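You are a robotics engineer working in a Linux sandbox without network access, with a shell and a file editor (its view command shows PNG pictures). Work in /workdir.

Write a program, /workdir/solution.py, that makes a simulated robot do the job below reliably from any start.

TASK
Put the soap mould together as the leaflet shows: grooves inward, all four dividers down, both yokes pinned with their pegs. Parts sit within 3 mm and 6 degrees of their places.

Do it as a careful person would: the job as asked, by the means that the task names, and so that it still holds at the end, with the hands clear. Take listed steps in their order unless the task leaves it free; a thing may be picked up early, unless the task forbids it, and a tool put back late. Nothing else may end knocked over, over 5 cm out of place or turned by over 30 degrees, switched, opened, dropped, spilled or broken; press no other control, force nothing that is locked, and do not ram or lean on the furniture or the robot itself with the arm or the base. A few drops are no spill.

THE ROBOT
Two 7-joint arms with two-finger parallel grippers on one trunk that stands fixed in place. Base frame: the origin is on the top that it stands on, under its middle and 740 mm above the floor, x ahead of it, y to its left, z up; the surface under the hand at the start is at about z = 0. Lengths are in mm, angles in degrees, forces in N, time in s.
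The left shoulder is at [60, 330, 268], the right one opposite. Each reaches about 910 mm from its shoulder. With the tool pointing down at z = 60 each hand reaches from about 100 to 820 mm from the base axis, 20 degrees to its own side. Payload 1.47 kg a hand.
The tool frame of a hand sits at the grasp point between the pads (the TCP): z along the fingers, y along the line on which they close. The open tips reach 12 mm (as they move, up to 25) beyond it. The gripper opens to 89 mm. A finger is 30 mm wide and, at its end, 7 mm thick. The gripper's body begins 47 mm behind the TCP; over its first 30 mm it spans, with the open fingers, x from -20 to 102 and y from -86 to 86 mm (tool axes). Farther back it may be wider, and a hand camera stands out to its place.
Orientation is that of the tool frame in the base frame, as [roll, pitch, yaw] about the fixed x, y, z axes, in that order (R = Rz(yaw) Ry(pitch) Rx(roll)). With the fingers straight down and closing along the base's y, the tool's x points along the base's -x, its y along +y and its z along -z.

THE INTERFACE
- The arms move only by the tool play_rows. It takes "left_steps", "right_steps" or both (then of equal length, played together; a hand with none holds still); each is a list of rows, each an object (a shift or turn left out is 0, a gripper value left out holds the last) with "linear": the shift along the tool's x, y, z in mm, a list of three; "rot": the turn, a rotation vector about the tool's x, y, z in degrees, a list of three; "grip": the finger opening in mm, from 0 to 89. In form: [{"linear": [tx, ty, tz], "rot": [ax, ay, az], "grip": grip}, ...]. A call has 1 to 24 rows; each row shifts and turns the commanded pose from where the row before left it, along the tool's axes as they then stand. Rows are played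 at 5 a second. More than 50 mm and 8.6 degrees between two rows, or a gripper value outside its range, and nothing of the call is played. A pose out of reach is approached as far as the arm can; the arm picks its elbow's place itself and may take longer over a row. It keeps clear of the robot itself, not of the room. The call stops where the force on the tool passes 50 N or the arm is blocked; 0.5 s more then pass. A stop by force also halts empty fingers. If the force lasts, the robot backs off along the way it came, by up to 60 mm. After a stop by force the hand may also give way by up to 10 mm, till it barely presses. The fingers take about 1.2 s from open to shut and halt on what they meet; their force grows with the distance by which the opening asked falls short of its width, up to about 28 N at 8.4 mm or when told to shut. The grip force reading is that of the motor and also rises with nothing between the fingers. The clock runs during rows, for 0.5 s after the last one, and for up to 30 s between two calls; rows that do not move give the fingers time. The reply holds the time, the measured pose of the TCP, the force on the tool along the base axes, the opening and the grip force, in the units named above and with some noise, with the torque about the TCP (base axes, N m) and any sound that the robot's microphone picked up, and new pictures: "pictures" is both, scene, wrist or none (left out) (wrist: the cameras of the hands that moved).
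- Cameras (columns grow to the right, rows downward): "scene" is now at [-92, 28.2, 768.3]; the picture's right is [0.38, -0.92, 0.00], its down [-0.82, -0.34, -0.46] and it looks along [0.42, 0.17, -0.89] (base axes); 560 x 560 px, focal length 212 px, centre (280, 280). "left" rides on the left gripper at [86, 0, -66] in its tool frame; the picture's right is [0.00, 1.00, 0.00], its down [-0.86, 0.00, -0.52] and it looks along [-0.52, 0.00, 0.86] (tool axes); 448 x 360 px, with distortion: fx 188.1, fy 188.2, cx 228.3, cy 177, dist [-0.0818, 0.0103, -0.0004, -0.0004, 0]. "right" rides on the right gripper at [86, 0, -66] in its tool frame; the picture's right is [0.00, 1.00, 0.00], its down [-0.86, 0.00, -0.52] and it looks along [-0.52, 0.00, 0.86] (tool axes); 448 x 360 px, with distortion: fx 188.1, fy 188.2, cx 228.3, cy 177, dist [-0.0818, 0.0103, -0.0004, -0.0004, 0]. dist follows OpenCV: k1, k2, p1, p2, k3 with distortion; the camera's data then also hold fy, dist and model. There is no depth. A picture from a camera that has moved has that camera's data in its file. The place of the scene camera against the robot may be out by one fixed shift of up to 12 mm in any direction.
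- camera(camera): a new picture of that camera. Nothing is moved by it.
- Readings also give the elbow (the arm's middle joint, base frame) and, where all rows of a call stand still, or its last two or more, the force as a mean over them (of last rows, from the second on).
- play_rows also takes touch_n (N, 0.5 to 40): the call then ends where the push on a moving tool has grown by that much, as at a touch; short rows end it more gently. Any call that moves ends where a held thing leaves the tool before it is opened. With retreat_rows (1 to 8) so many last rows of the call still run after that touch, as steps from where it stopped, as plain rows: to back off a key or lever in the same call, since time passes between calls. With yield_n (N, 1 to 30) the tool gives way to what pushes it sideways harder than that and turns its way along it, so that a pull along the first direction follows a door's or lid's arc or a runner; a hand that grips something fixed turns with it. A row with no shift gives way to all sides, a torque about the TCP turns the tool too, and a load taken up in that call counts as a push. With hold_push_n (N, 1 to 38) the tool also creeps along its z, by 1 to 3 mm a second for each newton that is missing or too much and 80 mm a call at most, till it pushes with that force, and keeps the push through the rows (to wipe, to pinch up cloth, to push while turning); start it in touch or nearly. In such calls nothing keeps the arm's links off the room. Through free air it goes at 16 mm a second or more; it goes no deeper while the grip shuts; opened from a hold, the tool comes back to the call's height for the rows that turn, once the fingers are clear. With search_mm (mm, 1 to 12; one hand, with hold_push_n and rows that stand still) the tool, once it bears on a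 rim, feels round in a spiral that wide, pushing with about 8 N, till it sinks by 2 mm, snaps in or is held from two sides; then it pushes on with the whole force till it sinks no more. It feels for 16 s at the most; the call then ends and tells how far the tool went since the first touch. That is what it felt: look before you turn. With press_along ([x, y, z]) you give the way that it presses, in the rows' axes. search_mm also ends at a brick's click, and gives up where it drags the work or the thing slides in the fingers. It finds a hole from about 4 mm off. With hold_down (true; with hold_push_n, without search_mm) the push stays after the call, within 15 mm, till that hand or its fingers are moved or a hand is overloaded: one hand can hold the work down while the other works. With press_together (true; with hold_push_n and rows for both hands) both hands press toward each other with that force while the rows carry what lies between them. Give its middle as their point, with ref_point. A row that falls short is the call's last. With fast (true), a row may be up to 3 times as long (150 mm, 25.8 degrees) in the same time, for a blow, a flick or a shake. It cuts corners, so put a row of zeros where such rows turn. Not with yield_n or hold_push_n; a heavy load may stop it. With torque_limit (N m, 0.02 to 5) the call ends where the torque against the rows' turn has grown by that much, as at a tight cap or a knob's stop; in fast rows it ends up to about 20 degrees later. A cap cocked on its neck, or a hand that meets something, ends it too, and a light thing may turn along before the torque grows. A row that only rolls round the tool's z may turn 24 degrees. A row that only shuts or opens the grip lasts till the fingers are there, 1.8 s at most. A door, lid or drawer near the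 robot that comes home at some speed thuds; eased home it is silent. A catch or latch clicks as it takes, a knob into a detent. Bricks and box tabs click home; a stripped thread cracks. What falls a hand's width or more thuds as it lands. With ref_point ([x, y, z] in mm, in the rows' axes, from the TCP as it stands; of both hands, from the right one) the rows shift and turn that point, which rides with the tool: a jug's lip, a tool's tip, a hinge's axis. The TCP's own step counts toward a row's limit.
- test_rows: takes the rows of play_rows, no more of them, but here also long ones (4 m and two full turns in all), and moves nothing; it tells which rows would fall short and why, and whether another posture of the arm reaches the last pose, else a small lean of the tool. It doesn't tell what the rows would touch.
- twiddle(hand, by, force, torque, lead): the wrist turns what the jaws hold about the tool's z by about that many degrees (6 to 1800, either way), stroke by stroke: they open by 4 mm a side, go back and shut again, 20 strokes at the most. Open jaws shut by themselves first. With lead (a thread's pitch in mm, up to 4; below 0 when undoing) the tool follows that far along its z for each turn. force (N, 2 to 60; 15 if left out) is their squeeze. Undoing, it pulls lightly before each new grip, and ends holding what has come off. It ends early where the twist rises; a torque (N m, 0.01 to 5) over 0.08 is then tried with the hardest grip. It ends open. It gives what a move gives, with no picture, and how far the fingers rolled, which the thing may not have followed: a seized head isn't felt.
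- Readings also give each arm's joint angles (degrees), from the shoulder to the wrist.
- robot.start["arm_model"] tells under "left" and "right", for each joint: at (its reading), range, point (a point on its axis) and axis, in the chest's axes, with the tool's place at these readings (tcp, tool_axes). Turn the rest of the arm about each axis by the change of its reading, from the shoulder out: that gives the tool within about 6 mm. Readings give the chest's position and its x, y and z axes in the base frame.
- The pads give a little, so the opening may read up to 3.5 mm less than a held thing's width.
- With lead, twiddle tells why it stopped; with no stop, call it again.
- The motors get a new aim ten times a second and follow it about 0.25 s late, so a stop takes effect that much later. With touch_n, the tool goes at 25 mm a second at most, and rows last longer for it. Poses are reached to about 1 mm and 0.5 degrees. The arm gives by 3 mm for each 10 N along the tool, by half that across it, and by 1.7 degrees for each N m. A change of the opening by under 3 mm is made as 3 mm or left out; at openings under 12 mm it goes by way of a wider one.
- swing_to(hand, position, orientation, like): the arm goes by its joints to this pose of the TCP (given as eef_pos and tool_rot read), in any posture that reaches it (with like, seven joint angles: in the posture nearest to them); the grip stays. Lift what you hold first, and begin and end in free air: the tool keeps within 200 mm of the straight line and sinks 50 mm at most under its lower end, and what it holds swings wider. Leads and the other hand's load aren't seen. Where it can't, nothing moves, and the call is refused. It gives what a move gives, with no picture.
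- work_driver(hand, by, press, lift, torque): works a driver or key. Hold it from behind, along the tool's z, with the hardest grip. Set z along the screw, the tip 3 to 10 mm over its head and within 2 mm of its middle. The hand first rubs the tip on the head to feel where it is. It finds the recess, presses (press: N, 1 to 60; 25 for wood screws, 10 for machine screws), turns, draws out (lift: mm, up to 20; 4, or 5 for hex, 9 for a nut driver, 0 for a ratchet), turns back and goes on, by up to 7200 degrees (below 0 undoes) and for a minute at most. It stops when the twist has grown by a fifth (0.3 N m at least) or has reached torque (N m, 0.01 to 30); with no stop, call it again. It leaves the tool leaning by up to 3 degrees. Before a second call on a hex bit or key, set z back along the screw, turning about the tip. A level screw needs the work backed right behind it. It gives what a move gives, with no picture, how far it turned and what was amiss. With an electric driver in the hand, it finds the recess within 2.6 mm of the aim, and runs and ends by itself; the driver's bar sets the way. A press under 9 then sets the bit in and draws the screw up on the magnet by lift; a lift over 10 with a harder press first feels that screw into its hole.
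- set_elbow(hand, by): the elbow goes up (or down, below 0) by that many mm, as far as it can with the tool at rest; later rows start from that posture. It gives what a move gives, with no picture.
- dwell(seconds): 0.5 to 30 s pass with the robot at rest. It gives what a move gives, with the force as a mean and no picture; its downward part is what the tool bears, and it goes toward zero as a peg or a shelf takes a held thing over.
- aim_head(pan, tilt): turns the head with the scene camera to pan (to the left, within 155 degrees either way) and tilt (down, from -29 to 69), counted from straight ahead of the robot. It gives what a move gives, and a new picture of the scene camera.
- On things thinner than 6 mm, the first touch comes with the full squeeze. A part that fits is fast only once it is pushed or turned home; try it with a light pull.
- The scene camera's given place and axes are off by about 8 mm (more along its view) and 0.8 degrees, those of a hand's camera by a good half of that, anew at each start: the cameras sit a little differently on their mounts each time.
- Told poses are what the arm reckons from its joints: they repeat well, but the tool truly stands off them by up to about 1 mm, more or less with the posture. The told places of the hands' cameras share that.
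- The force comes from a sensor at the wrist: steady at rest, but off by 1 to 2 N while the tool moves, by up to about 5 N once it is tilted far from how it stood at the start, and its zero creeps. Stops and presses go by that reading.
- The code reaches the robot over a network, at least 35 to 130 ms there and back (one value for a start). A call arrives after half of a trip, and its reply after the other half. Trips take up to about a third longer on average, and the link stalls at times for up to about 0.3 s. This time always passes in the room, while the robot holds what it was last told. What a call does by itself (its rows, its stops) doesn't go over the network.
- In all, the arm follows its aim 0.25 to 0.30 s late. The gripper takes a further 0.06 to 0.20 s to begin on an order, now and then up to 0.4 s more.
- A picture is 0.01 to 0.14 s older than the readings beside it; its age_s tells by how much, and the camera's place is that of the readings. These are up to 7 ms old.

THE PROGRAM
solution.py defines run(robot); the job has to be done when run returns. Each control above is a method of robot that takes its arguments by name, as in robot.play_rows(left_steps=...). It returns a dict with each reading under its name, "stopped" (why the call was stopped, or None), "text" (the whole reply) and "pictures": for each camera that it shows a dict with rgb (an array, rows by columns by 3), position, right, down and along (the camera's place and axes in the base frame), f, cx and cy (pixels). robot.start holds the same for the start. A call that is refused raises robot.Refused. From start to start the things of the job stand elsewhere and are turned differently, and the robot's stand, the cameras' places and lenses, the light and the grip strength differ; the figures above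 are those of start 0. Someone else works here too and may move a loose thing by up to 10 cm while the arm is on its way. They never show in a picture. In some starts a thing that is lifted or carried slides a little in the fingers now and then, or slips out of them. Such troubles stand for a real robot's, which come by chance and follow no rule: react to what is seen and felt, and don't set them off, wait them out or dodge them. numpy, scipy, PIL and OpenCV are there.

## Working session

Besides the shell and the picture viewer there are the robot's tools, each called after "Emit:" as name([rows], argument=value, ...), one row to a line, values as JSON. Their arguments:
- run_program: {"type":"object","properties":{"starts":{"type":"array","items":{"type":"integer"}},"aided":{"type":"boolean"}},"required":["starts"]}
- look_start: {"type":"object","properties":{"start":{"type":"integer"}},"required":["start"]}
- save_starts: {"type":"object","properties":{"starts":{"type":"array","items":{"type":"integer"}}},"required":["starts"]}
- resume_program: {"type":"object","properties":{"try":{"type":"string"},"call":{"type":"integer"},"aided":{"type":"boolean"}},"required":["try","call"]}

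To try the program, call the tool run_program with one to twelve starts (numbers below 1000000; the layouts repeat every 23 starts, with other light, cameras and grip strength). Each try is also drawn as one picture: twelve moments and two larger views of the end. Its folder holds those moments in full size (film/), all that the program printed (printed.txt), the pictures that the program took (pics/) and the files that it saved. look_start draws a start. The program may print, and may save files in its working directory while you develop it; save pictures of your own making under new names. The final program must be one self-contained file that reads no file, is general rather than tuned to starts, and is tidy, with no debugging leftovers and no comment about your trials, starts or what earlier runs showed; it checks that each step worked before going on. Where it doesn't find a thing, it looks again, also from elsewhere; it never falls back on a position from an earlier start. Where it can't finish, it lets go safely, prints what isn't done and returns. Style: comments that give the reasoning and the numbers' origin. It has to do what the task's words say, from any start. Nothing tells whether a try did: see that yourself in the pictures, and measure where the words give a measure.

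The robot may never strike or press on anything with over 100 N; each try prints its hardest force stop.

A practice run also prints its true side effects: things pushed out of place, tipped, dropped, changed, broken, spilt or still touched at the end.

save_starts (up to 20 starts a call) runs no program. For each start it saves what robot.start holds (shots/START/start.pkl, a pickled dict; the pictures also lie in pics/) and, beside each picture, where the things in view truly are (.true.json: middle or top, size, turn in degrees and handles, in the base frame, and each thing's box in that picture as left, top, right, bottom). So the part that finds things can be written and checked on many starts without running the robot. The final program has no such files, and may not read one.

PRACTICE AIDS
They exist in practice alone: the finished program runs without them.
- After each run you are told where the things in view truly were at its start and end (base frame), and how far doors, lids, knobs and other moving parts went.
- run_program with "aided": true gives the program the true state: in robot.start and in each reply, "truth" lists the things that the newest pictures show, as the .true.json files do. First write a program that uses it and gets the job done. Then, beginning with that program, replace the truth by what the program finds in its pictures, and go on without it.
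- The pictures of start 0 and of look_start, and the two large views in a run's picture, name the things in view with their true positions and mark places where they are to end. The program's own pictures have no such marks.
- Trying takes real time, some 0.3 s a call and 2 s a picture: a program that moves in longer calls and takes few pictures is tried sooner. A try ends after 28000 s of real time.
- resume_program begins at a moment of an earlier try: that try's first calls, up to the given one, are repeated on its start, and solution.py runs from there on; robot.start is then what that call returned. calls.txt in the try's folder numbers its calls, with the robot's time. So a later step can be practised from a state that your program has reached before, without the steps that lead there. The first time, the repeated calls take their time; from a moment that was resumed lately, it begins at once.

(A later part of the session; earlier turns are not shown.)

Emit:
run_program(starts=[2,3,4,5,6,8,12,14,15,16,17,21], aided=true)

```text
start 2: the program ran to its end; ended at 1526 s after 796 calls; force stops 0; side effects: none; picture: runs/027_start2/film.png
truly, at the start (base frame, mm): mould base middle [240.0, 16.0, 10.0], turned -89.0 degrees; grooved side middle [249.0, 366.0, 33.0], turned 96.0 degrees; end block middle [36.0, 216.0, 28.0], turned -170.0 degrees; blue yoke middle [449.0, 241.0, 15.0], turned 57.0 degrees; grooved side middle [176.0, -308.0, 33.0], turned -80.0 degrees; end block middle [391.0, 131.0, 28.0], turned 59.0 degrees; blue yoke middle [291.0, 548.0, 15.0], turned 77.0 degrees; divider middle [442.0, -122.0, 42.0], turned -100.0 degrees; divider middle [434.0, -171.0, 42.0], turned -100.0 degrees; divider middle [426.0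, -220.0, 42.0], turned -100.0 degrees; divider middle [417.0, -270.0, 42.0], turned -100.0 degrees; divider holder middle [425.0, -225.0, 9.0], turned -100.0 degrees; leaflet middle [634.0, -77.0, 133.0], turned -95.0 degrees
truly, at the end (base frame, mm): mould base middle [236.0, 12.0, 10.0], turned -90.0 degrees; grooved side middle [189.0, 11.0, 44.0], turned 90.0 degrees; end block middle [36.0, 216.0, 28.0], turned -170.0 degrees; blue yoke middle [449.0, 241.0, 15.0], turned 57.0 degrees; grooved side middle [285.0, 12.0, 45.0], turned -90.0 degrees; end block middle [236.0, 115.0, 82.0], turned 90.0 degrees; blue yoke middle [291.0, 548.0, 15.0], turned 77.0 degrees; locking peg middle [269.0, -470.0, 25.0], turned 171.0 degrees; divider middle [442.0, -122.0, 42.0], turned -100.0 degrees; divider middle [434.0, -171.0, 42.0], turned -100.0 degrees; divider middle [426.0, -220.0, 42.0], turned -100.0 degrees; divider middle [417.0, -270.0, 42.0], turned -100.0 degrees; soap pot middle [630.0, 490.0, 65.0], turned -82.0 degrees; divider holder middle [425.0, -225.0, 9.0], turned -100.0 degrees
Trying again: the grooved side has slipped out of the fingers.
Trying again: the grooved side did not go down.
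Trying again: the grooved side did not go down.
Trying again: the grooved side does not stand as it did.
Trying again: the grooved side does not stand as it did.
Trying again: the grooved side does not stand as it did.
Trying again: the mould does not show where it was.
Trying again: the end block has slipped out of the fingers.
Trying again: the end block does not stand as it did.
Trying again: the end block did not go down.
Trying again: the end block did not go down.
Trying again: the end block did not go down.
Trying again: the end block did not go down.
Trying again: the end block did not go down.
Trying again: the end block did not go down.
Trying again: the end block did not go down.
Trying again: the end block did not go down.
Trying again: the end block did not go down.
Trying again: the end block did not go down.
Not finished: the end block did not go down. Not in place: 2 x end block, 4 x divider, 2 x yoke, 2 x peg.

start 3: the program ran to its end; ended at 394 s after 205 calls; force stops 0; side effects: none; picture: runs/027_start3/film.png
truly, at the start (base frame, mm): mould base middle [287.0, 132.0, 10.0], turned -90.0 degrees; grooved side middle [237.0, 452.0, 33.0], turned 98.0 degrees; end block middle [154.0, 127.0, 28.0], turned 42.0 degrees; blue yoke middle [415.0, 397.0, 15.0], turned 106.0 degrees; locking peg middle [205.0, -253.0, 25.0], turned 168.0 degrees; grooved side middle [127.0, -116.0, 33.0], turned -70.0 degrees; end block middle [405.0, 262.0, 28.0], turned -169.0 degrees; blue yoke middle [413.0, 527.0, 15.0], turned 93.0 degrees; locking peg middle [443.0, -261.0, 25.0], turned -174.0 degrees; divider middle [336.0, -102.0, 42.0], turned -92.0 degrees; divider middle [334.0, -152.0, 42.0], turned -92.0 degrees; divider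 middle [332.0, -202.0, 42.0], turned -92.0 degrees; divider middle [330.0, -252.0, 42.0], turned -92.0 degrees; leaflet middle [619.0, 178.0, 133.0], turned -92.0 degrees; soap pot middle [630.0, 590.0, 65.0], turned -82.0 degrees; divider holder middle [332.0, -207.0, 9.0], turned -92.0 degrees
truly, at the end (base frame, mm): mould base middle [290.0, 131.0, 10.0], turned -91.0 degrees; grooved side middle [335.0, 129.0, 44.0], turned -91.0 degrees; end block middle [288.0, 26.0, 48.0], turned 89.0 degrees; blue yoke middle [415.0, 397.0, 15.0], turned 106.0 degrees; locking peg middle [205.0, -253.0, 25.0], turned 168.0 degrees; grooved side middle [245.0, 131.0, 44.0], turned 89.0 degrees; end block middle [307.0, 94.0, 61.0], turned 179.0 degrees; blue yoke middle [413.0, 527.0, 15.0], turned 93.0 degrees; locking peg middle [443.0, -261.0, 25.0], turned -174.0 degrees; divider middle [336.0, -102.0, 42.0], turned -92.0 degrees; divider middle [334.0, -152.0, 42.0], turned -92.0 degrees; divider middle [332.0, -202.0, 42.0], turned -92.0 degrees; divider middle [330.0, -252.0, 42.0], turned -92.0 degrees; leaflet middle [619.0, 178.0, 133.0], turned -92.0 degrees; divider holder middle [332.0, -207.0, 9.0], turned -92.0 degrees
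Trying again: the end block has slipped out of the fingers.
Trying again: the end block does not stand as it did.
Trying again: the end block was not handed over: its hole is at the other side.
Not finished: no arm can get at the end block. Not in place: 1 x end block, 4 x divider, 2 x yoke, 2 x peg.

start 4: the program ran to its end; ended at 1006 s after 494 calls; force stops 0; side effects: none; picture: runs/027_start4/film.png
truly, at the start (base frame, mm): mould base middle [242.0, 16.0, 10.0], turned -93.0 degrees; grooved side middle [250.0, 315.0, 33.0], turned 99.0 degrees; end block middle [358.0, -76.0, 28.0], turned -168.0 degrees; blue yoke middle [413.0, 153.0, 15.0], turned -36.0 degrees; locking peg middle [412.0, -185.0, 25.0], turned 9.0 degrees; grooved side middle [185.0, -329.0, 33.0], turned -84.0 degrees; end block middle [461.0, 276.0, 28.0], turned -178.0 degrees; blue yoke middle [357.0, 401.0, 15.0], turned -132.0 degrees; locking peg middle [441.0, -348.0, 25.0], turned -80.0 degrees; divider middle [329.0, -224.0, 42.0], turned -93.0 degrees; divider middle [327.0, -273.0, 42.0], turned -93.0 degrees; divider middle [325.0, -323.0, 42.0], turned -93.0 degrees; divider middle [323.0, -373.0, 42.0], turned -93.0 degrees; leaflet middle [629.0, 16.0, 133.0], turned -91.0 degrees; divider holder middle [325.0, -328.0, 9.0], turned -93.0 degrees
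truly, at the end (base frame, mm): mould base middle [252.0, 13.0, 10.0], turned -95.0 degrees; grooved side middle [297.0, 9.0, 44.0], turned -95.0 degrees; end block middle [358.0, -76.0, 28.0], turned -168.0 degrees; blue yoke middle [413.0, 153.0, 15.0], turned -36.0 degrees; locking peg middle [412.0, -185.0, 25.0], turned 9.0 degrees; grooved side middle [209.0, 14.0, 53.0], turned 86.0 degrees; end block middle [461.0, 276.0, 28.0], turned -178.0 degrees; blue yoke middle [357.0, 401.0, 15.0], turned -132.0 degrees; locking peg middle [441.0, -348.0, 25.0], turned -80.0 degrees; divider middle [329.0, -224.0, 42.0], turned -93.0 degrees; divider middle [327.0, -273.0, 42.0], turned -93.0 degrees; divider middle [325.0, -323.0, 42.0], turned -93.0 degrees; divider middle [323.0, -373.0, 42.0], turned -93.0 degrees; divider holder middle [325.0, -328.0, 9.0], turned -93.0 degrees; leaflet middle [629.0, 16.0, 133.0], turned -91.0 degrees
Trying again: the grooved side has slipped out of the fingers.
Trying again: the grooved side did not go down.
Trying again: the grooved side did not go down.
Trying again: the grooved side did not go down.
Trying again: the grooved side did not go down.
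Trying again: the right arm was stopped on its way: it fell short of its aim.
Trying again: the grooved side did not go down.
Trying again: the grooved side did not go down.
Trying again: the grooved side did not go down.
Trying again: the grooved side did not go down.
Trying again: the grooved side does not stand as it did.
Trying again: the grooved side did not go down.
Not finished: the grooved side did not go down. Not in place: 1 x grooved side, 2 x end block, 4 x divider, 2 x yoke, 2 x peg.

start 5: the program ran to its end; ended at 1614 s after 822 calls; force stops 0; side effects: none; picture: runs/027_start5/film.png
truly, at the start (base frame, mm): mould base middle [313.0, 276.0, 10.0], turned -7.0 degrees; end block middle [407.0, 520.0, 28.0], turned -77.0 degrees; blue yoke middle [73.0, 503.0, 15.0], turned 17.0 degrees; locking peg middle [240.0, 154.0, 25.0], turned 108.0 degrees; grooved side middle [166.0, -23.0, 33.0], turned -101.0 degrees; end block middle [435.0, 444.0, 28.0], turned -163.0 degrees; blue yoke middle [418.0, 726.0, 15.0], turned 48.0 degrees; locking peg middle [498.0, 135.0, 25.0], turned -46.0 degrees; divider middle [442.0, 63.0, 42.0], turned -108.0 degrees; divider middle [427.0, 16.0, 42.0], turned -108.0 degrees; divider middle [411.0, -32.0, 42.0], turned -108.0 degrees; divider middle [396.0, -80.0, 42.0], turned -108.0 degrees; divider holder middle [410.0, -37.0, 9.0], turned -108.0 degrees; leaflet middle [608.0, 377.0, 133.0], turned -91.0 degrees; soap pot middle [630.0, 790.0, 65.0], turned -82.0 degrees
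truly, at the end (base frame, mm): mould base middle [319.0, 273.0, 10.0], turned -8.0 degrees; grooved side middle [314.0, 228.0, 44.0], turned 172.0 degrees; end block middle [217.0, 289.0, 48.0], turned -8.0 degrees; blue yoke middle [216.0, 288.0, 76.0], turned -8.0 degrees; locking peg middle [216.0, 289.0, 86.0], turned 6.0 degrees; grooved side middle [326.0, 319.0, 44.0], turned -8.0 degrees; end block middle [423.0, 260.0, 48.0], turned 172.0 degrees; blue yoke middle [422.0, 260.0, 76.0], turned 172.0 degrees; locking peg middle [423.0, 260.0, 86.0], turned 2.0 degrees; divider middle [262.0, 282.0, 58.0], turned -7.0 degrees; divider middle [301.0, 277.0, 58.0], turned 172.0 degrees; divider middle [378.0, 266.0, 58.0], turned -8.0 degrees; divider middle [339.0, 272.0, 58.0], turned -8.0 degrees; leaflet middle [608.0, 377.0, 133.0], turned -91.0 degrees; divider holder middle [410.0, -37.0, 9.0], turned -108.0 degrees
Trying again: the grooved side has slipped out of the fingers.
Trying again: the end block has slipped out of the fingers.
Trying again: the divider has slipped out of the fingers.
Trying again: the divider did not go down.
Trying again: the divider has slipped out of the fingers.
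Trying again: the yoke has slipped out of the fingers.
Trying again: the yoke has slipped out of the fingers.
Trying again: the peg has slipped out of the fingers.
Trying again: the peg has slipped out of the fingers.
The mould is put together.

start 6: the program ran to its end; ended at 1455 s after 752 calls; force stops 0; side effects: none; picture: runs/027_start6/film.png
truly, at the start (base frame, mm): mould base middle [176.0, 14.0, 10.0], turned -99.0 degrees; grooved side middle [215.0, 358.0, 33.0], turned 88.0 degrees; end block middle [154.0, 283.0, 28.0], turned -29.0 degrees; blue yoke middle [406.0, 315.0, 15.0], turned -101.0 degrees; locking peg middle [90.0, -216.0, 25.0], turned -9.0 degrees; grooved side middle [241.0, -324.0, 33.0], turned -108.0 degrees; end block middle [418.0, 167.0, 28.0], turned 40.0 degrees; blue yoke middle [307.0, 422.0, 15.0], turned 146.0 degrees; locking peg middle [369.0, -109.0, 25.0], turned 112.0 degrees; divider middle [387.0, -211.0, 42.0], turned -92.0 degrees; divider middle [385.0, -261.0, 42.0], turned -92.0 degrees; divider middle [384.0, -311.0, 42.0], turned -92.0 degrees; divider middle [383.0, -361.0, 42.0], turned -92.0 degrees; divider holder middle [384.0, -316.0, 9.0], turned -92.0 degrees; leaflet middle [640.0, -78.0, 133.0], turned -90.0 degrees
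truly, at the end (base frame, mm): mould base middle [184.0, 21.0, 10.0], turned -100.0 degrees; grooved side middle [139.0, 28.0, 44.0], turned 80.0 degrees; end block middle [154.0, 283.0, 28.0], turned -29.0 degrees; blue yoke middle [406.0, 315.0, 15.0], turned -101.0 degrees; locking peg middle [90.0, -216.0, 25.0], turned -9.0 degrees; grooved side middle [228.0, 13.0, 44.0], turned 80.0 degrees; end block middle [368.0, -2.0, 28.0], turned -59.0 degrees; blue yoke middle [307.0, 422.0, 15.0], turned 146.0 degrees; locking peg middle [369.0, -109.0, 25.0], turned 112.0 degrees; divider middle [387.0, -211.0, 42.0], turned -92.0 degrees; divider middle [387.0, -261.0, 42.0], turned -91.0 degrees; divider middle [384.0, -311.0, 42.0], turned -92.0 degrees; divider middle [383.0, -364.0, 42.0], turned -92.0 degrees; leaflet middle [640.0, -78.0, 133.0], turned -90.0 degrees; divider holder middle [384.0, -316.0, 9.0], turned -92.0 degrees; soap pot middle [630.0, 490.0, 65.0], turned -82.0 degrees
Trying again: the grooved side has slipped out of the fingers.
Trying again: the fingers did not get hold of the grooved side.
Trying again: the fingers did not get hold of the grooved side.
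Trying again: the grooved side has slipped out of the fingers.
Trying again: the mould does not show where it was.
Trying again: the end block has slipped out of the fingers.
Trying again: the end block did not go down.
Trying again: the end block did not go down.
Trying again: the end block did not go down.
Trying again: the end block did not go down.
Trying again: the end block did not go down.
Trying again: the end block did not go down.
Trying again: the end block did not go down.
Trying again: the end block did not go down.
Trying again: the end block did not go down.
Trying again: the end block did not go down.
Trying again: the end block did not go down.
Not finished: the end block did not go down. Not in place: 2 x end block, 4 x divider, 2 x yoke, 2 x peg.

start 8: the program ran to its end; ended at 2225 s after 1097 calls; force stops 0; side effects: none; picture: runs/027_start8/film.png
truly, at the start (base frame, mm): mould base middle [305.0, 118.0, 10.0], turned 1.0 degrees; grooved side middle [247.0, 491.0, 33.0], turned 65.0 degrees; end block middle [324.0, 261.0, 28.0], turned 131.0 degrees; blue yoke middle [401.0, 413.0, 15.0], turned -176.0 degrees; locking peg middle [265.0, -40.0, 25.0], turned -45.0 degrees; grooved side middle [284.0, -199.0, 33.0], turned -89.0 degrees; end block middle [196.0, 289.0, 28.0], turned -53.0 degrees; blue yoke middle [416.0, 620.0, 15.0], turned -75.0 degrees; locking peg middle [99.0, -4.0, 25.0], turned -173.0 degrees; divider middle [412.0, -137.0, 42.0], turned -103.0 degrees; divider middle [401.0, -186.0, 42.0], turned -103.0 degrees; divider middle [390.0, -234.0, 42.0], turned -103.0 degrees; divider middle [379.0, -283.0, 42.0], turned -103.0 degrees; soap pot middle [630.0, 590.0, 65.0], turned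 -82.0 degrees; leaflet middle [645.0, 165.0, 133.0], turned -87.0 degrees; divider holder middle [389.0, -239.0, 9.0], turned -103.0 degrees
truly, at the end (base frame, mm): mould base middle [311.0, 122.0, 10.0], turned 1.0 degrees; grooved side middle [311.0, 76.0, 44.0], turned -179.0 degrees; end block middle [369.0, -39.0, 28.0], turned 90.0 degrees; blue yoke middle [401.0, 413.0, 15.0], turned -176.0 degrees; locking peg middle [-16.0, -281.0, 9.0], turned 137.0 degrees; grooved side middle [310.0, 167.0, 44.0], turned 1.0 degrees; end block middle [196.0, 289.0, 28.0], turned -53.0 degrees; blue yoke middle [416.0, 620.0, 15.0], turned -75.0 degrees; divider middle [412.0, -137.0, 42.0], turned -103.0 degrees; divider middle [401.0, -186.0, 42.0], turned -103.0 degrees; divider middle [390.0, -234.0, 42.0], turned -103.0 degrees; divider middle [379.0, -283.0, 42.0], turned -103.0 degrees; divider holder middle [389.0, -239.0, 9.0], turned -103.0 degrees; leaflet middle [645.0, 165.0, 133.0], turned -87.0 degrees
Trying again: the grooved side has slipped out of the fingers.
Trying again: the grooved side did not go down.
Trying again: the grooved side did not go down.
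Trying again: the grooved side did not go down.
Trying again: the grooved side did not go down.
Trying again: the grooved side did not go down.
Trying again: the grooved side does not stand as it did.
Trying again: the grooved side does not stand as it did.
Trying again: the grooved side did not go down.
Trying again: the grooved side has slipped out of the fingers.
Trying again: the grooved side did not go down.
Trying again: the grooved side does not stand as it did.
Trying again: the grooved side did not go down.
Trying again: the grooved side did not go down.
Trying again: the right arm was stopped on its way: it fell short of its aim.
Trying again: the grooved side did not go down.
Trying again: the right arm was stopped on its way: it fell short of its aim.
Trying again: the end block has slipped out of the fingers.
Trying again: the end block did not go down.
Trying again: the end block did not go down.
Trying again: the end block did not go down.
Trying again: the end block did not go down.
Trying again: the end block did not go down.
Trying again: the end block did not go down.
Trying again: the end block did not go down.
Trying again: the end block did not go down.
Trying again: the end block did not go down.
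Trying again: the end block did not go down.
Trying again: the end block did not go down.
Not finished: the end block did not go down. Not in place: 2 x end block, 4 x divider, 2 x yoke, 2 x peg.

start 12: the program ran to its end; ended at 551 s after 304 calls; force stops 0; side effects: mould side was dropped, not set down; mould side was dropped, not set down; mould end was dropped, not set down; picture: runs/027_start12/film.png
truly, at the start (base frame, mm): mould base middle [291.0, 316.0, 10.0], turned 93.0 degrees; grooved side middle [235.0, 638.0, 33.0], turned 82.0 degrees; end block middle [355.0, 730.0, 28.0], turned 4.0 degrees; blue yoke middle [390.0, 609.0, 15.0], turned -98.0 degrees; locking peg middle [540.0, 73.0, 25.0], turned 166.0 degrees; grooved side middle [148.0, 93.0, 33.0], turned -75.0 degrees; end block middle [130.0, 464.0, 28.0], turned 95.0 degrees; blue yoke middle [414.0, 807.0, 15.0], turned -19.0 degrees; locking peg middle [201.0, -116.0, 25.0], turned 180.0 degrees; divider middle [316.0, 100.0, 42.0], turned -91.0 degrees; divider middle [316.0, 50.0, 42.0], turned -91.0 degrees; divider middle [315.0, 0.0, 42.0], turned -91.0 degrees; divider middle [315.0, -50.0, 42.0], turned -91.0 degrees; divider holder middle [315.0, -5.0, 9.0], turned -91.0 degrees; leaflet middle [638.0, 320.0, 133.0], turned -85.0 degrees
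truly, at the end (base frame, mm): mould base middle [293.0, 316.0, 10.0], turned 93.0 degrees; grooved side middle [339.0, 318.0, 44.0], turned -87.0 degrees; end block middle [300.0, 212.0, 48.0], turned -87.0 degrees; blue yoke middle [390.0, 609.0, 15.0], turned -98.0 degrees; locking peg middle [540.0, 73.0, 25.0], turned 166.0 degrees; grooved side middle [248.0, 314.0, 44.0], turned 93.0 degrees; end block middle [62.0, 417.0, 28.0], turned 96.0 degrees; blue yoke middle [414.0, 807.0, 15.0], turned -19.0 degrees; locking peg middle [201.0, -116.0, 25.0], turned 180.0 degrees; divider middle [316.0, 99.0, 42.0], turned -90.0 degrees; divider middle [316.0, 49.0, 42.0], turned -91.0 degrees; divider middle [315.0, -1.0, 42.0], turned -91.0 degrees; divider middle [315.0, -51.0, 42.0], turned -91.0 degrees; leaflet middle [638.0, 320.0, 133.0], turned -85.0 degrees; divider holder middle [315.0, -6.0, 9.0], turned -91.0 degrees
Trying again: the grooved side does not stand as it did.
Trying again: the grooved side has slipped out of the fingers.
Trying again: the grooved side has slipped out of the fingers.
Trying again: the end block has slipped out of the fingers.
Trying again: the end block has slipped out of the fingers.
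Not finished: no arm can get at the end block. Not in place: 1 x end block, 4 x divider, 2 x yoke, 2 x peg.

start 14: the program ran to its end; ended at 1685 s after 862 calls; force stops 0; side effects: none; picture: runs/027_start14/film.png
truly, at the start (base frame, mm): mould base middle [221.0, 305.0, 10.0], turned 83.0 degrees; grooved side middle [143.0, 599.0, 33.0], turned 64.0 degrees; end block middle [348.0, 264.0, 28.0], turned -7.0 degrees; blue yoke middle [454.0, 468.0, 15.0], turned -180.0 degrees; locking peg middle [374.0, -122.0, 25.0], turned 112.0 degrees; grooved side middle [249.0, 9.0, 33.0], turned -63.0 degrees; end block middle [304.0, 645.0, 28.0], turned -12.0 degrees; blue yoke middle [408.0, 673.0, 15.0], turned 91.0 degrees; locking peg middle [252.0, -190.0, 25.0], turned -139.0 degrees; divider middle [398.0, 146.0, 42.0], turned -84.0 degrees; divider middle [403.0, 97.0, 42.0], turned -84.0 degrees; divider middle [409.0, 47.0, 42.0], turned -84.0 degrees; divider middle [414.0, -3.0, 42.0], turned -84.0 degrees; divider holder middle [409.0, 42.0, 9.0], turned -84.0 degrees; leaflet middle [610.0, 303.0, 133.0], turned -93.0 degrees
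truly, at the end (base frame, mm): mould base middle [222.0, 298.0, 10.0], turned 83.0 degrees; grooved side middle [176.0, 303.0, 44.0], turned 83.0 degrees; end block middle [233.0, 402.0, 48.0], turned 83.0 degrees; blue yoke middle [233.0, 401.0, 76.0], turned 83.0 degrees; locking peg middle [209.0, 194.0, 86.0], turned -149.0 degrees; grooved side middle [267.0, 293.0, 44.0], turned -97.0 degrees; end block middle [209.0, 195.0, 48.0], turned 83.0 degrees; blue yoke middle [209.0, 195.0, 76.0], turned -96.0 degrees; locking peg middle [233.0, 401.0, 86.0], turned 139.0 degrees; divider middle [228.0, 356.0, 58.0], turned 83.0 degrees; divider middle [224.0, 318.0, 58.0], turned -97.0 degrees; divider middle [214.0, 240.0, 58.0], turned -97.0 degrees; divider middle [219.0, 279.0, 58.0], turned 83.0 degrees; leaflet middle [610.0, 303.0, 133.0], turned -93.0 degrees
Trying again: the grooved side has slipped out of the fingers.
Trying again: the end block has slipped out of the fingers.
Trying again: the end block has slipped out of the fingers.
Trying again: the divider has slipped out of the fingers.
Trying again: the divider has slipped out of the fingers.
Trying again: the divider has slipped out of the fingers.
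Trying again: the yoke has slipped out of the fingers.
Trying again: the yoke has slipped out of the fingers.
The mould is put together.

start 15: the program ran to its end; ended at 1547 s after 775 calls; force stops 0; side effects: none; picture: runs/027_start15/film.png
truly, at the start (base frame, mm): mould base middle [279.0, 116.0, 10.0], turned -93.0 degrees; grooved side middle [205.0, 435.0, 33.0], turned 92.0 degrees; end block middle [114.0, 107.0, 28.0], turned -122.0 degrees; blue yoke middle [467.0, 212.0, 15.0], turned 176.0 degrees; locking peg middle [213.0, -97.0, 25.0], turned -109.0 degrees; grooved side middle [258.0, -257.0, 33.0], turned -99.0 degrees; end block middle [278.0, 376.0, 28.0], turned 62.0 degrees; blue yoke middle [437.0, 427.0, 15.0], turned -35.0 degrees; locking peg middle [124.0, -118.0, 25.0], turned 23.0 degrees; divider middle [378.0, -123.0, 42.0], turned -89.0 degrees; divider middle [379.0, -173.0, 42.0], turned -89.0 degrees; divider middle [380.0, -223.0, 42.0], turned -89.0 degrees; divider middle [381.0, -273.0, 42.0], turned -89.0 degrees; divider holder middle [380.0, -228.0, 9.0], turned -89.0 degrees; leaflet middle [611.0, 209.0, 133.0], turned -92.0 degrees
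truly, at the end (base frame, mm): mould base middle [281.0, 115.0, 10.0], turned -94.0 degrees; grooved side middle [236.0, 118.0, 44.0], turned 86.0 degrees; end block middle [288.0, 219.0, 48.0], turned -94.0 degrees; blue yoke middle [287.0, 218.0, 76.0], turned 87.0 degrees; locking peg middle [259.0, -10.0, 45.0], turned -93.0 degrees; grooved side middle [326.0, 112.0, 44.0], turned -94.0 degrees; end block middle [274.0, 11.0, 48.0], turned 86.0 degrees; blue yoke middle [275.0, 10.0, 76.0], turned 86.0 degrees; locking peg middle [287.0, 218.0, 86.0], turned 3.0 degrees; divider middle [281.0, 54.0, 62.0], turned -90.0 degrees; divider middle [280.0, 95.0, 58.0], turned 86.0 degrees; divider middle [284.0, 173.0, 58.0], turned 87.0 degrees; divider middle [282.0, 135.0, 58.0], turned 87.0 degrees; leaflet middle [612.0, 209.0, 133.0], turned -92.0 degrees; divider holder middle [380.0, -228.0, 9.0], turned -89.0 degrees
Trying again: the grooved side has slipped out of the fingers.
Trying again: the end block has slipped out of the fingers.
Trying again: the divider has slipped out of the fingers.
Trying again: the divider did not go down.
Trying again: the yoke has slipped out of the fingers.
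Trying again: the yoke does not stand as it did.
Trying again: the yoke has slipped out of the fingers.
Trying again: the peg has slipped out of the fingers.
The mould is put together.

start 16: the program ran to its end; ended at 2308 s after 1036 calls; force stops 0; side effects: none; picture: runs/027_start16/film.png
truly, at the start (base frame, mm): mould base middle [296.0, 276.0, 10.0], turned 160.0 degrees; grooved side middle [234.0, 663.0, 33.0], turned 83.0 degrees; end block middle [309.0, 458.0, 28.0], turned 142.0 degrees; blue yoke middle [403.0, 811.0, 15.0], turned -43.0 degrees; locking peg middle [79.0, 97.0, 25.0], turned 127.0 degrees; grooved side middle [222.0, 6.0, 33.0], turned -87.0 degrees; end block middle [332.0, 610.0, 28.0], turned 149.0 degrees; locking peg middle [508.0, 102.0, 25.0], turned 32.0 degrees; divider middle [351.0, 66.0, 42.0], turned -97.0 degrees; divider middle [345.0, 16.0, 42.0], turned -97.0 degrees; divider middle [339.0, -33.0, 42.0], turned -97.0 degrees; divider middle [333.0, -83.0, 42.0], turned -97.0 degrees; divider holder middle [338.0, -38.0, 9.0], turned -97.0 degrees; leaflet middle [611.0, 347.0, 133.0], turned -90.0 degrees
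truly, at the end (base frame, mm): mould base middle [295.0, 277.0, 10.0], turned 160.0 degrees; grooved side middle [310.0, 320.0, 44.0], turned -20.0 degrees; blue yoke middle [197.0, 311.0, 76.0], turned 160.0 degrees; locking peg middle [393.0, 241.0, 86.0], turned -148.0 degrees; grooved side middle [279.0, 234.0, 44.0], turned 160.0 degrees; end block middle [393.0, 241.0, 48.0], turned -20.0 degrees; blue yoke middle [393.0, 242.0, 76.0], turned -20.0 degrees; locking peg middle [197.0, 312.0, 86.0], turned -1.0 degrees; divider middle [350.0, 256.0, 58.0], turned -20.0 degrees; divider middle [276.0, 283.0, 58.0], turned 160.0 degrees; divider middle [167.0, -83.0, 3.0], turned 90.0 degrees; divider middle [313.0, 269.0, 58.0], turned 160.0 degrees; leaflet middle [611.0, 347.0, 133.0], turned -90.0 degrees
Trying again: the grooved side did not go down.
Trying again: the grooved side has slipped out of the fingers.
Trying again: the end block has slipped out of the fingers.
Trying again: the end block has slipped out of the fingers.
Trying again: the divider has slipped out of the fingers.
Trying again: the divider has slipped out of the fingers.
Trying again: the divider does not show where it was.
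Trying again: the divider did not go down.
Trying again: the divider did not go down.
Trying again: something is in the way of the divider.
Trying again: something is in the way of the divider.
Trying again: something is in the way of the divider.
Trying again: something is in the way of the divider.
Trying again: something is in the way of the divider.
Trying again: something is in the way of the divider.
Trying again: something is in the way of the divider.
Trying again: something is in the way of the divider.
Trying again: the yoke has slipped out of the fingers.
Trying again: the peg has slipped out of the fingers.
Trying again: the peg has slipped out of the fingers.
The mould is put together.

start 17: the program ran to its end; ended at 1882 s after 942 calls; force stops 0; side effects: mould peg on the floor; picture: runs/027_start17/film.png
truly, at the start (base frame, mm): mould base middle [248.0, -118.0, 10.0], turned 1.0 degrees; grooved side middle [163.0, 149.0, 33.0], turned 91.0 degrees; end block middle [303.0, -329.0, 28.0], turned -66.0 degrees; blue yoke middle [332.0, 60.0, 15.0], turned 164.0 degrees; locking peg middle [351.0, -713.0, 25.0], turned -171.0 degrees; grooved side middle [202.0, -416.0, 33.0], turned -98.0 degrees; end block middle [233.0, 88.0, 28.0], turned 171.0 degrees; blue yoke middle [337.0, 213.0, 15.0], turned 117.0 degrees; divider middle [326.0, -407.0, 42.0], turned -89.0 degrees; divider middle [326.0, -457.0, 42.0], turned -89.0 degrees; divider middle [328.0, -557.0, 42.0], turned -89.0 degrees; leaflet middle [622.0, -311.0, 133.0], turned -89.0 degrees; divider holder middle [327.0, -512.0, 9.0], turned -89.0 degrees; soap pot middle [630.0, 290.0, 65.0], turned -82.0 degrees
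truly, at the end (base frame, mm): mould base middle [257.0, -119.0, 10.0], turned 1.0 degrees; grooved side middle [259.0, -165.0, 44.0], turned -179.0 degrees; end block middle [154.0, -121.0, 48.0], turned 1.0 degrees; blue yoke middle [362.0, -117.0, 76.0], turned 1.0 degrees; grooved side middle [257.0, -74.0, 44.0], turned 1.0 degrees; end block middle [362.0, -117.0, 48.0], turned -179.0 degrees; blue yoke middle [154.0, -121.0, 76.0], turned 1.0 degrees; locking peg middle [154.0, -121.0, 86.0], turned 96.0 degrees; divider middle [277.0, -118.0, 58.0], turned -179.0 degrees; divider middle [316.0, -118.0, 58.0], turned 1.0 degrees; divider middle [199.0, -120.0, 58.0], turned 1.0 degrees; divider middle [238.0, -119.0, 58.0], turned 1.0 degrees; leaflet middle [622.0, -311.0, 133.0], turned -89.0 degrees; divider holder middle [327.0, -513.0, 9.0], turned -89.0 degrees
Trying again: the left arm was stopped on its way: stopped (left hand): the arm was blocked; the commanded pose is now the measured one.
Trying again: the grooved side has slipped out of the fingers.
Trying again: the grooved side has slipped out of the fingers.
Trying again: the left arm was stopped on its way: stopped (left hand): the arm was blocked (forearm on something outside); the commanded pose is now the measured one.
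Trying again: the end block does not show where it was.
Trying again: the end block has slipped out of the fingers.
Trying again: the divider has slipped out of the fingers.
Trying again: the divider has slipped out of the fingers.
Trying again: the divider does not show where it was.
Trying again: the yoke has slipped out of the fingers.
Trying again: the yoke has slipped out of the fingers.
Trying again: the peg has slipped out of the fingers.
Trying again: the peg has slipped out of the fingers.
The mould is put together.

start 21: the program ran to its end; ended at 1592 s after 677 calls; force stops 0; side effects: mould side is still touched; picture: runs/027_start21/film.png
truly, at the start (base frame, mm): mould base middle [243.0, 232.0, 10.0], turned -81.0 degrees; grooved side middle [234.0, 588.0, 33.0], turned 89.0 degrees; end block middle [387.0, 268.0, 28.0], turned 38.0 degrees; blue yoke middle [287.0, 623.0, 15.0], turned -11.0 degrees; locking peg middle [413.0, -53.0, 25.0], turned -77.0 degrees; grooved side middle [116.0, -72.0, 33.0], turned -108.0 degrees; end block middle [457.0, 379.0, 28.0], turned -20.0 degrees; blue yoke middle [410.0, 524.0, 15.0], turned -49.0 degrees; locking peg middle [513.0, -192.0, 25.0], turned 41.0 degrees; divider middle [334.0, 10.0, 42.0], turned -96.0 degrees; divider middle [329.0, -40.0, 42.0], turned -96.0 degrees; divider middle [324.0, -90.0, 42.0], turned -96.0 degrees; divider middle [318.0, -140.0, 42.0], turned -96.0 degrees; leaflet middle [625.0, 193.0, 133.0], turned -84.0 degrees; divider holder middle [323.0, -95.0, 9.0], turned -96.0 degrees; soap pot middle [630.0, 690.0, 65.0], turned -82.0 degrees
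truly, at the end (base frame, mm): mould base middle [231.0, 218.0, 10.0], turned -75.0 degrees; grooved side middle [275.0, 231.0, 44.0], turned -75.0 degrees; end block middle [245.0, 151.0, 57.0], turned 36.0 degrees; blue yoke middle [287.0, 623.0, 15.0], turned -11.0 degrees; locking peg middle [413.0, -53.0, 25.0], turned -77.0 degrees; grooved side middle [185.0, 205.0, 45.0], turned -75.0 degrees; end block middle [209.0, -39.0, 28.0], turned 0.0 degrees; blue yoke middle [410.0, 524.0, 15.0], turned -49.0 degrees; locking peg middle [513.0, -192.0, 25.0], turned 41.0 degrees; divider middle [334.0, 10.0, 42.0], turned -96.0 degrees; divider middle [318.0, -140.0, 42.0], turned -96.0 degrees; divider holder middle [323.0, -95.0, 9.0], turned -96.0 degrees
Trying again: the grooved side has slipped out of the fingers.
Trying again: the end block has slipped out of the fingers.
Trying again: the end block did not go down.
Trying again: the end block did not go down.
Trying again: the end block did not go down.
Trying again: the end block did not go down.
Trying again: the end block did not go down.
Trying again: the end block did not go down.
Trying again: the mould does not show where it was.
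Trying again: the end block did not go down.
Trying again: the end block did not go down.
Trying again: the end block did not go down.
Trying again: the end block did not go down.
Not finished: the end block did not go down. Not in place: 2 x end block, 4 x divider, 2 x yoke, 2 x peg.
```

```bash
cd /workdir; ls; ls dev src; wc -l src/*
```

```text
dev
pics
runs
shots
solution.py
src
start0
tab.py
dev:
A.pkl
a.png
b.png
ba0.pkl
ba0.py
ba1.py
build.sh
c.png
cal.pkl
cam0.py
col.py
det.py
dr.sh
ed.py
env.py
fing.py
k.py
kk.py
last.py
lay.py
lay0.png
lay1.png
lg.sh
lib0.py
lint.py
log.txt
mont.py
plan.py
plan2.py
resume.sh
sm.sh
src_v1
src_v2a
t_9.py
t_9b.py
t_9c.py
t_cal.py
t_cal2.py
t_clear.py
t_div.py
t_div2.py
t_drop.py
t_find.py
t_fur.py
t_fur2.py
t_fur3.py
t_hand.py
t_hand2.py
t_m.py
t_pos.py
t_rec.py
t_seat.py
t_self.py
t_survey.py
t_track.py
t_x.py
tru.py
v1.py
x_clear.py
x_drop.py
x_mast.py
x_one.py
x_win.py

src:
10_geometry.py
15_consts.py
20_shapes.py
30_fit.py
35_find.py
40_arm.py
50_bench.py
55_grasps.py
60_job.py
65_plan.py
70_debug.py
    98 src/10_geometry.py
    38 src/15_consts.py
   130 src/20_shapes.py
   363 src/30_fit.py
   314 src/35_find.py
   199 src/40_arm.py
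   249 src/50_bench.py
   134 src/55_grasps.py
   268 src/60_job.py
   226 src/65_plan.py
    44 src/70_debug.py
  2063 total
```

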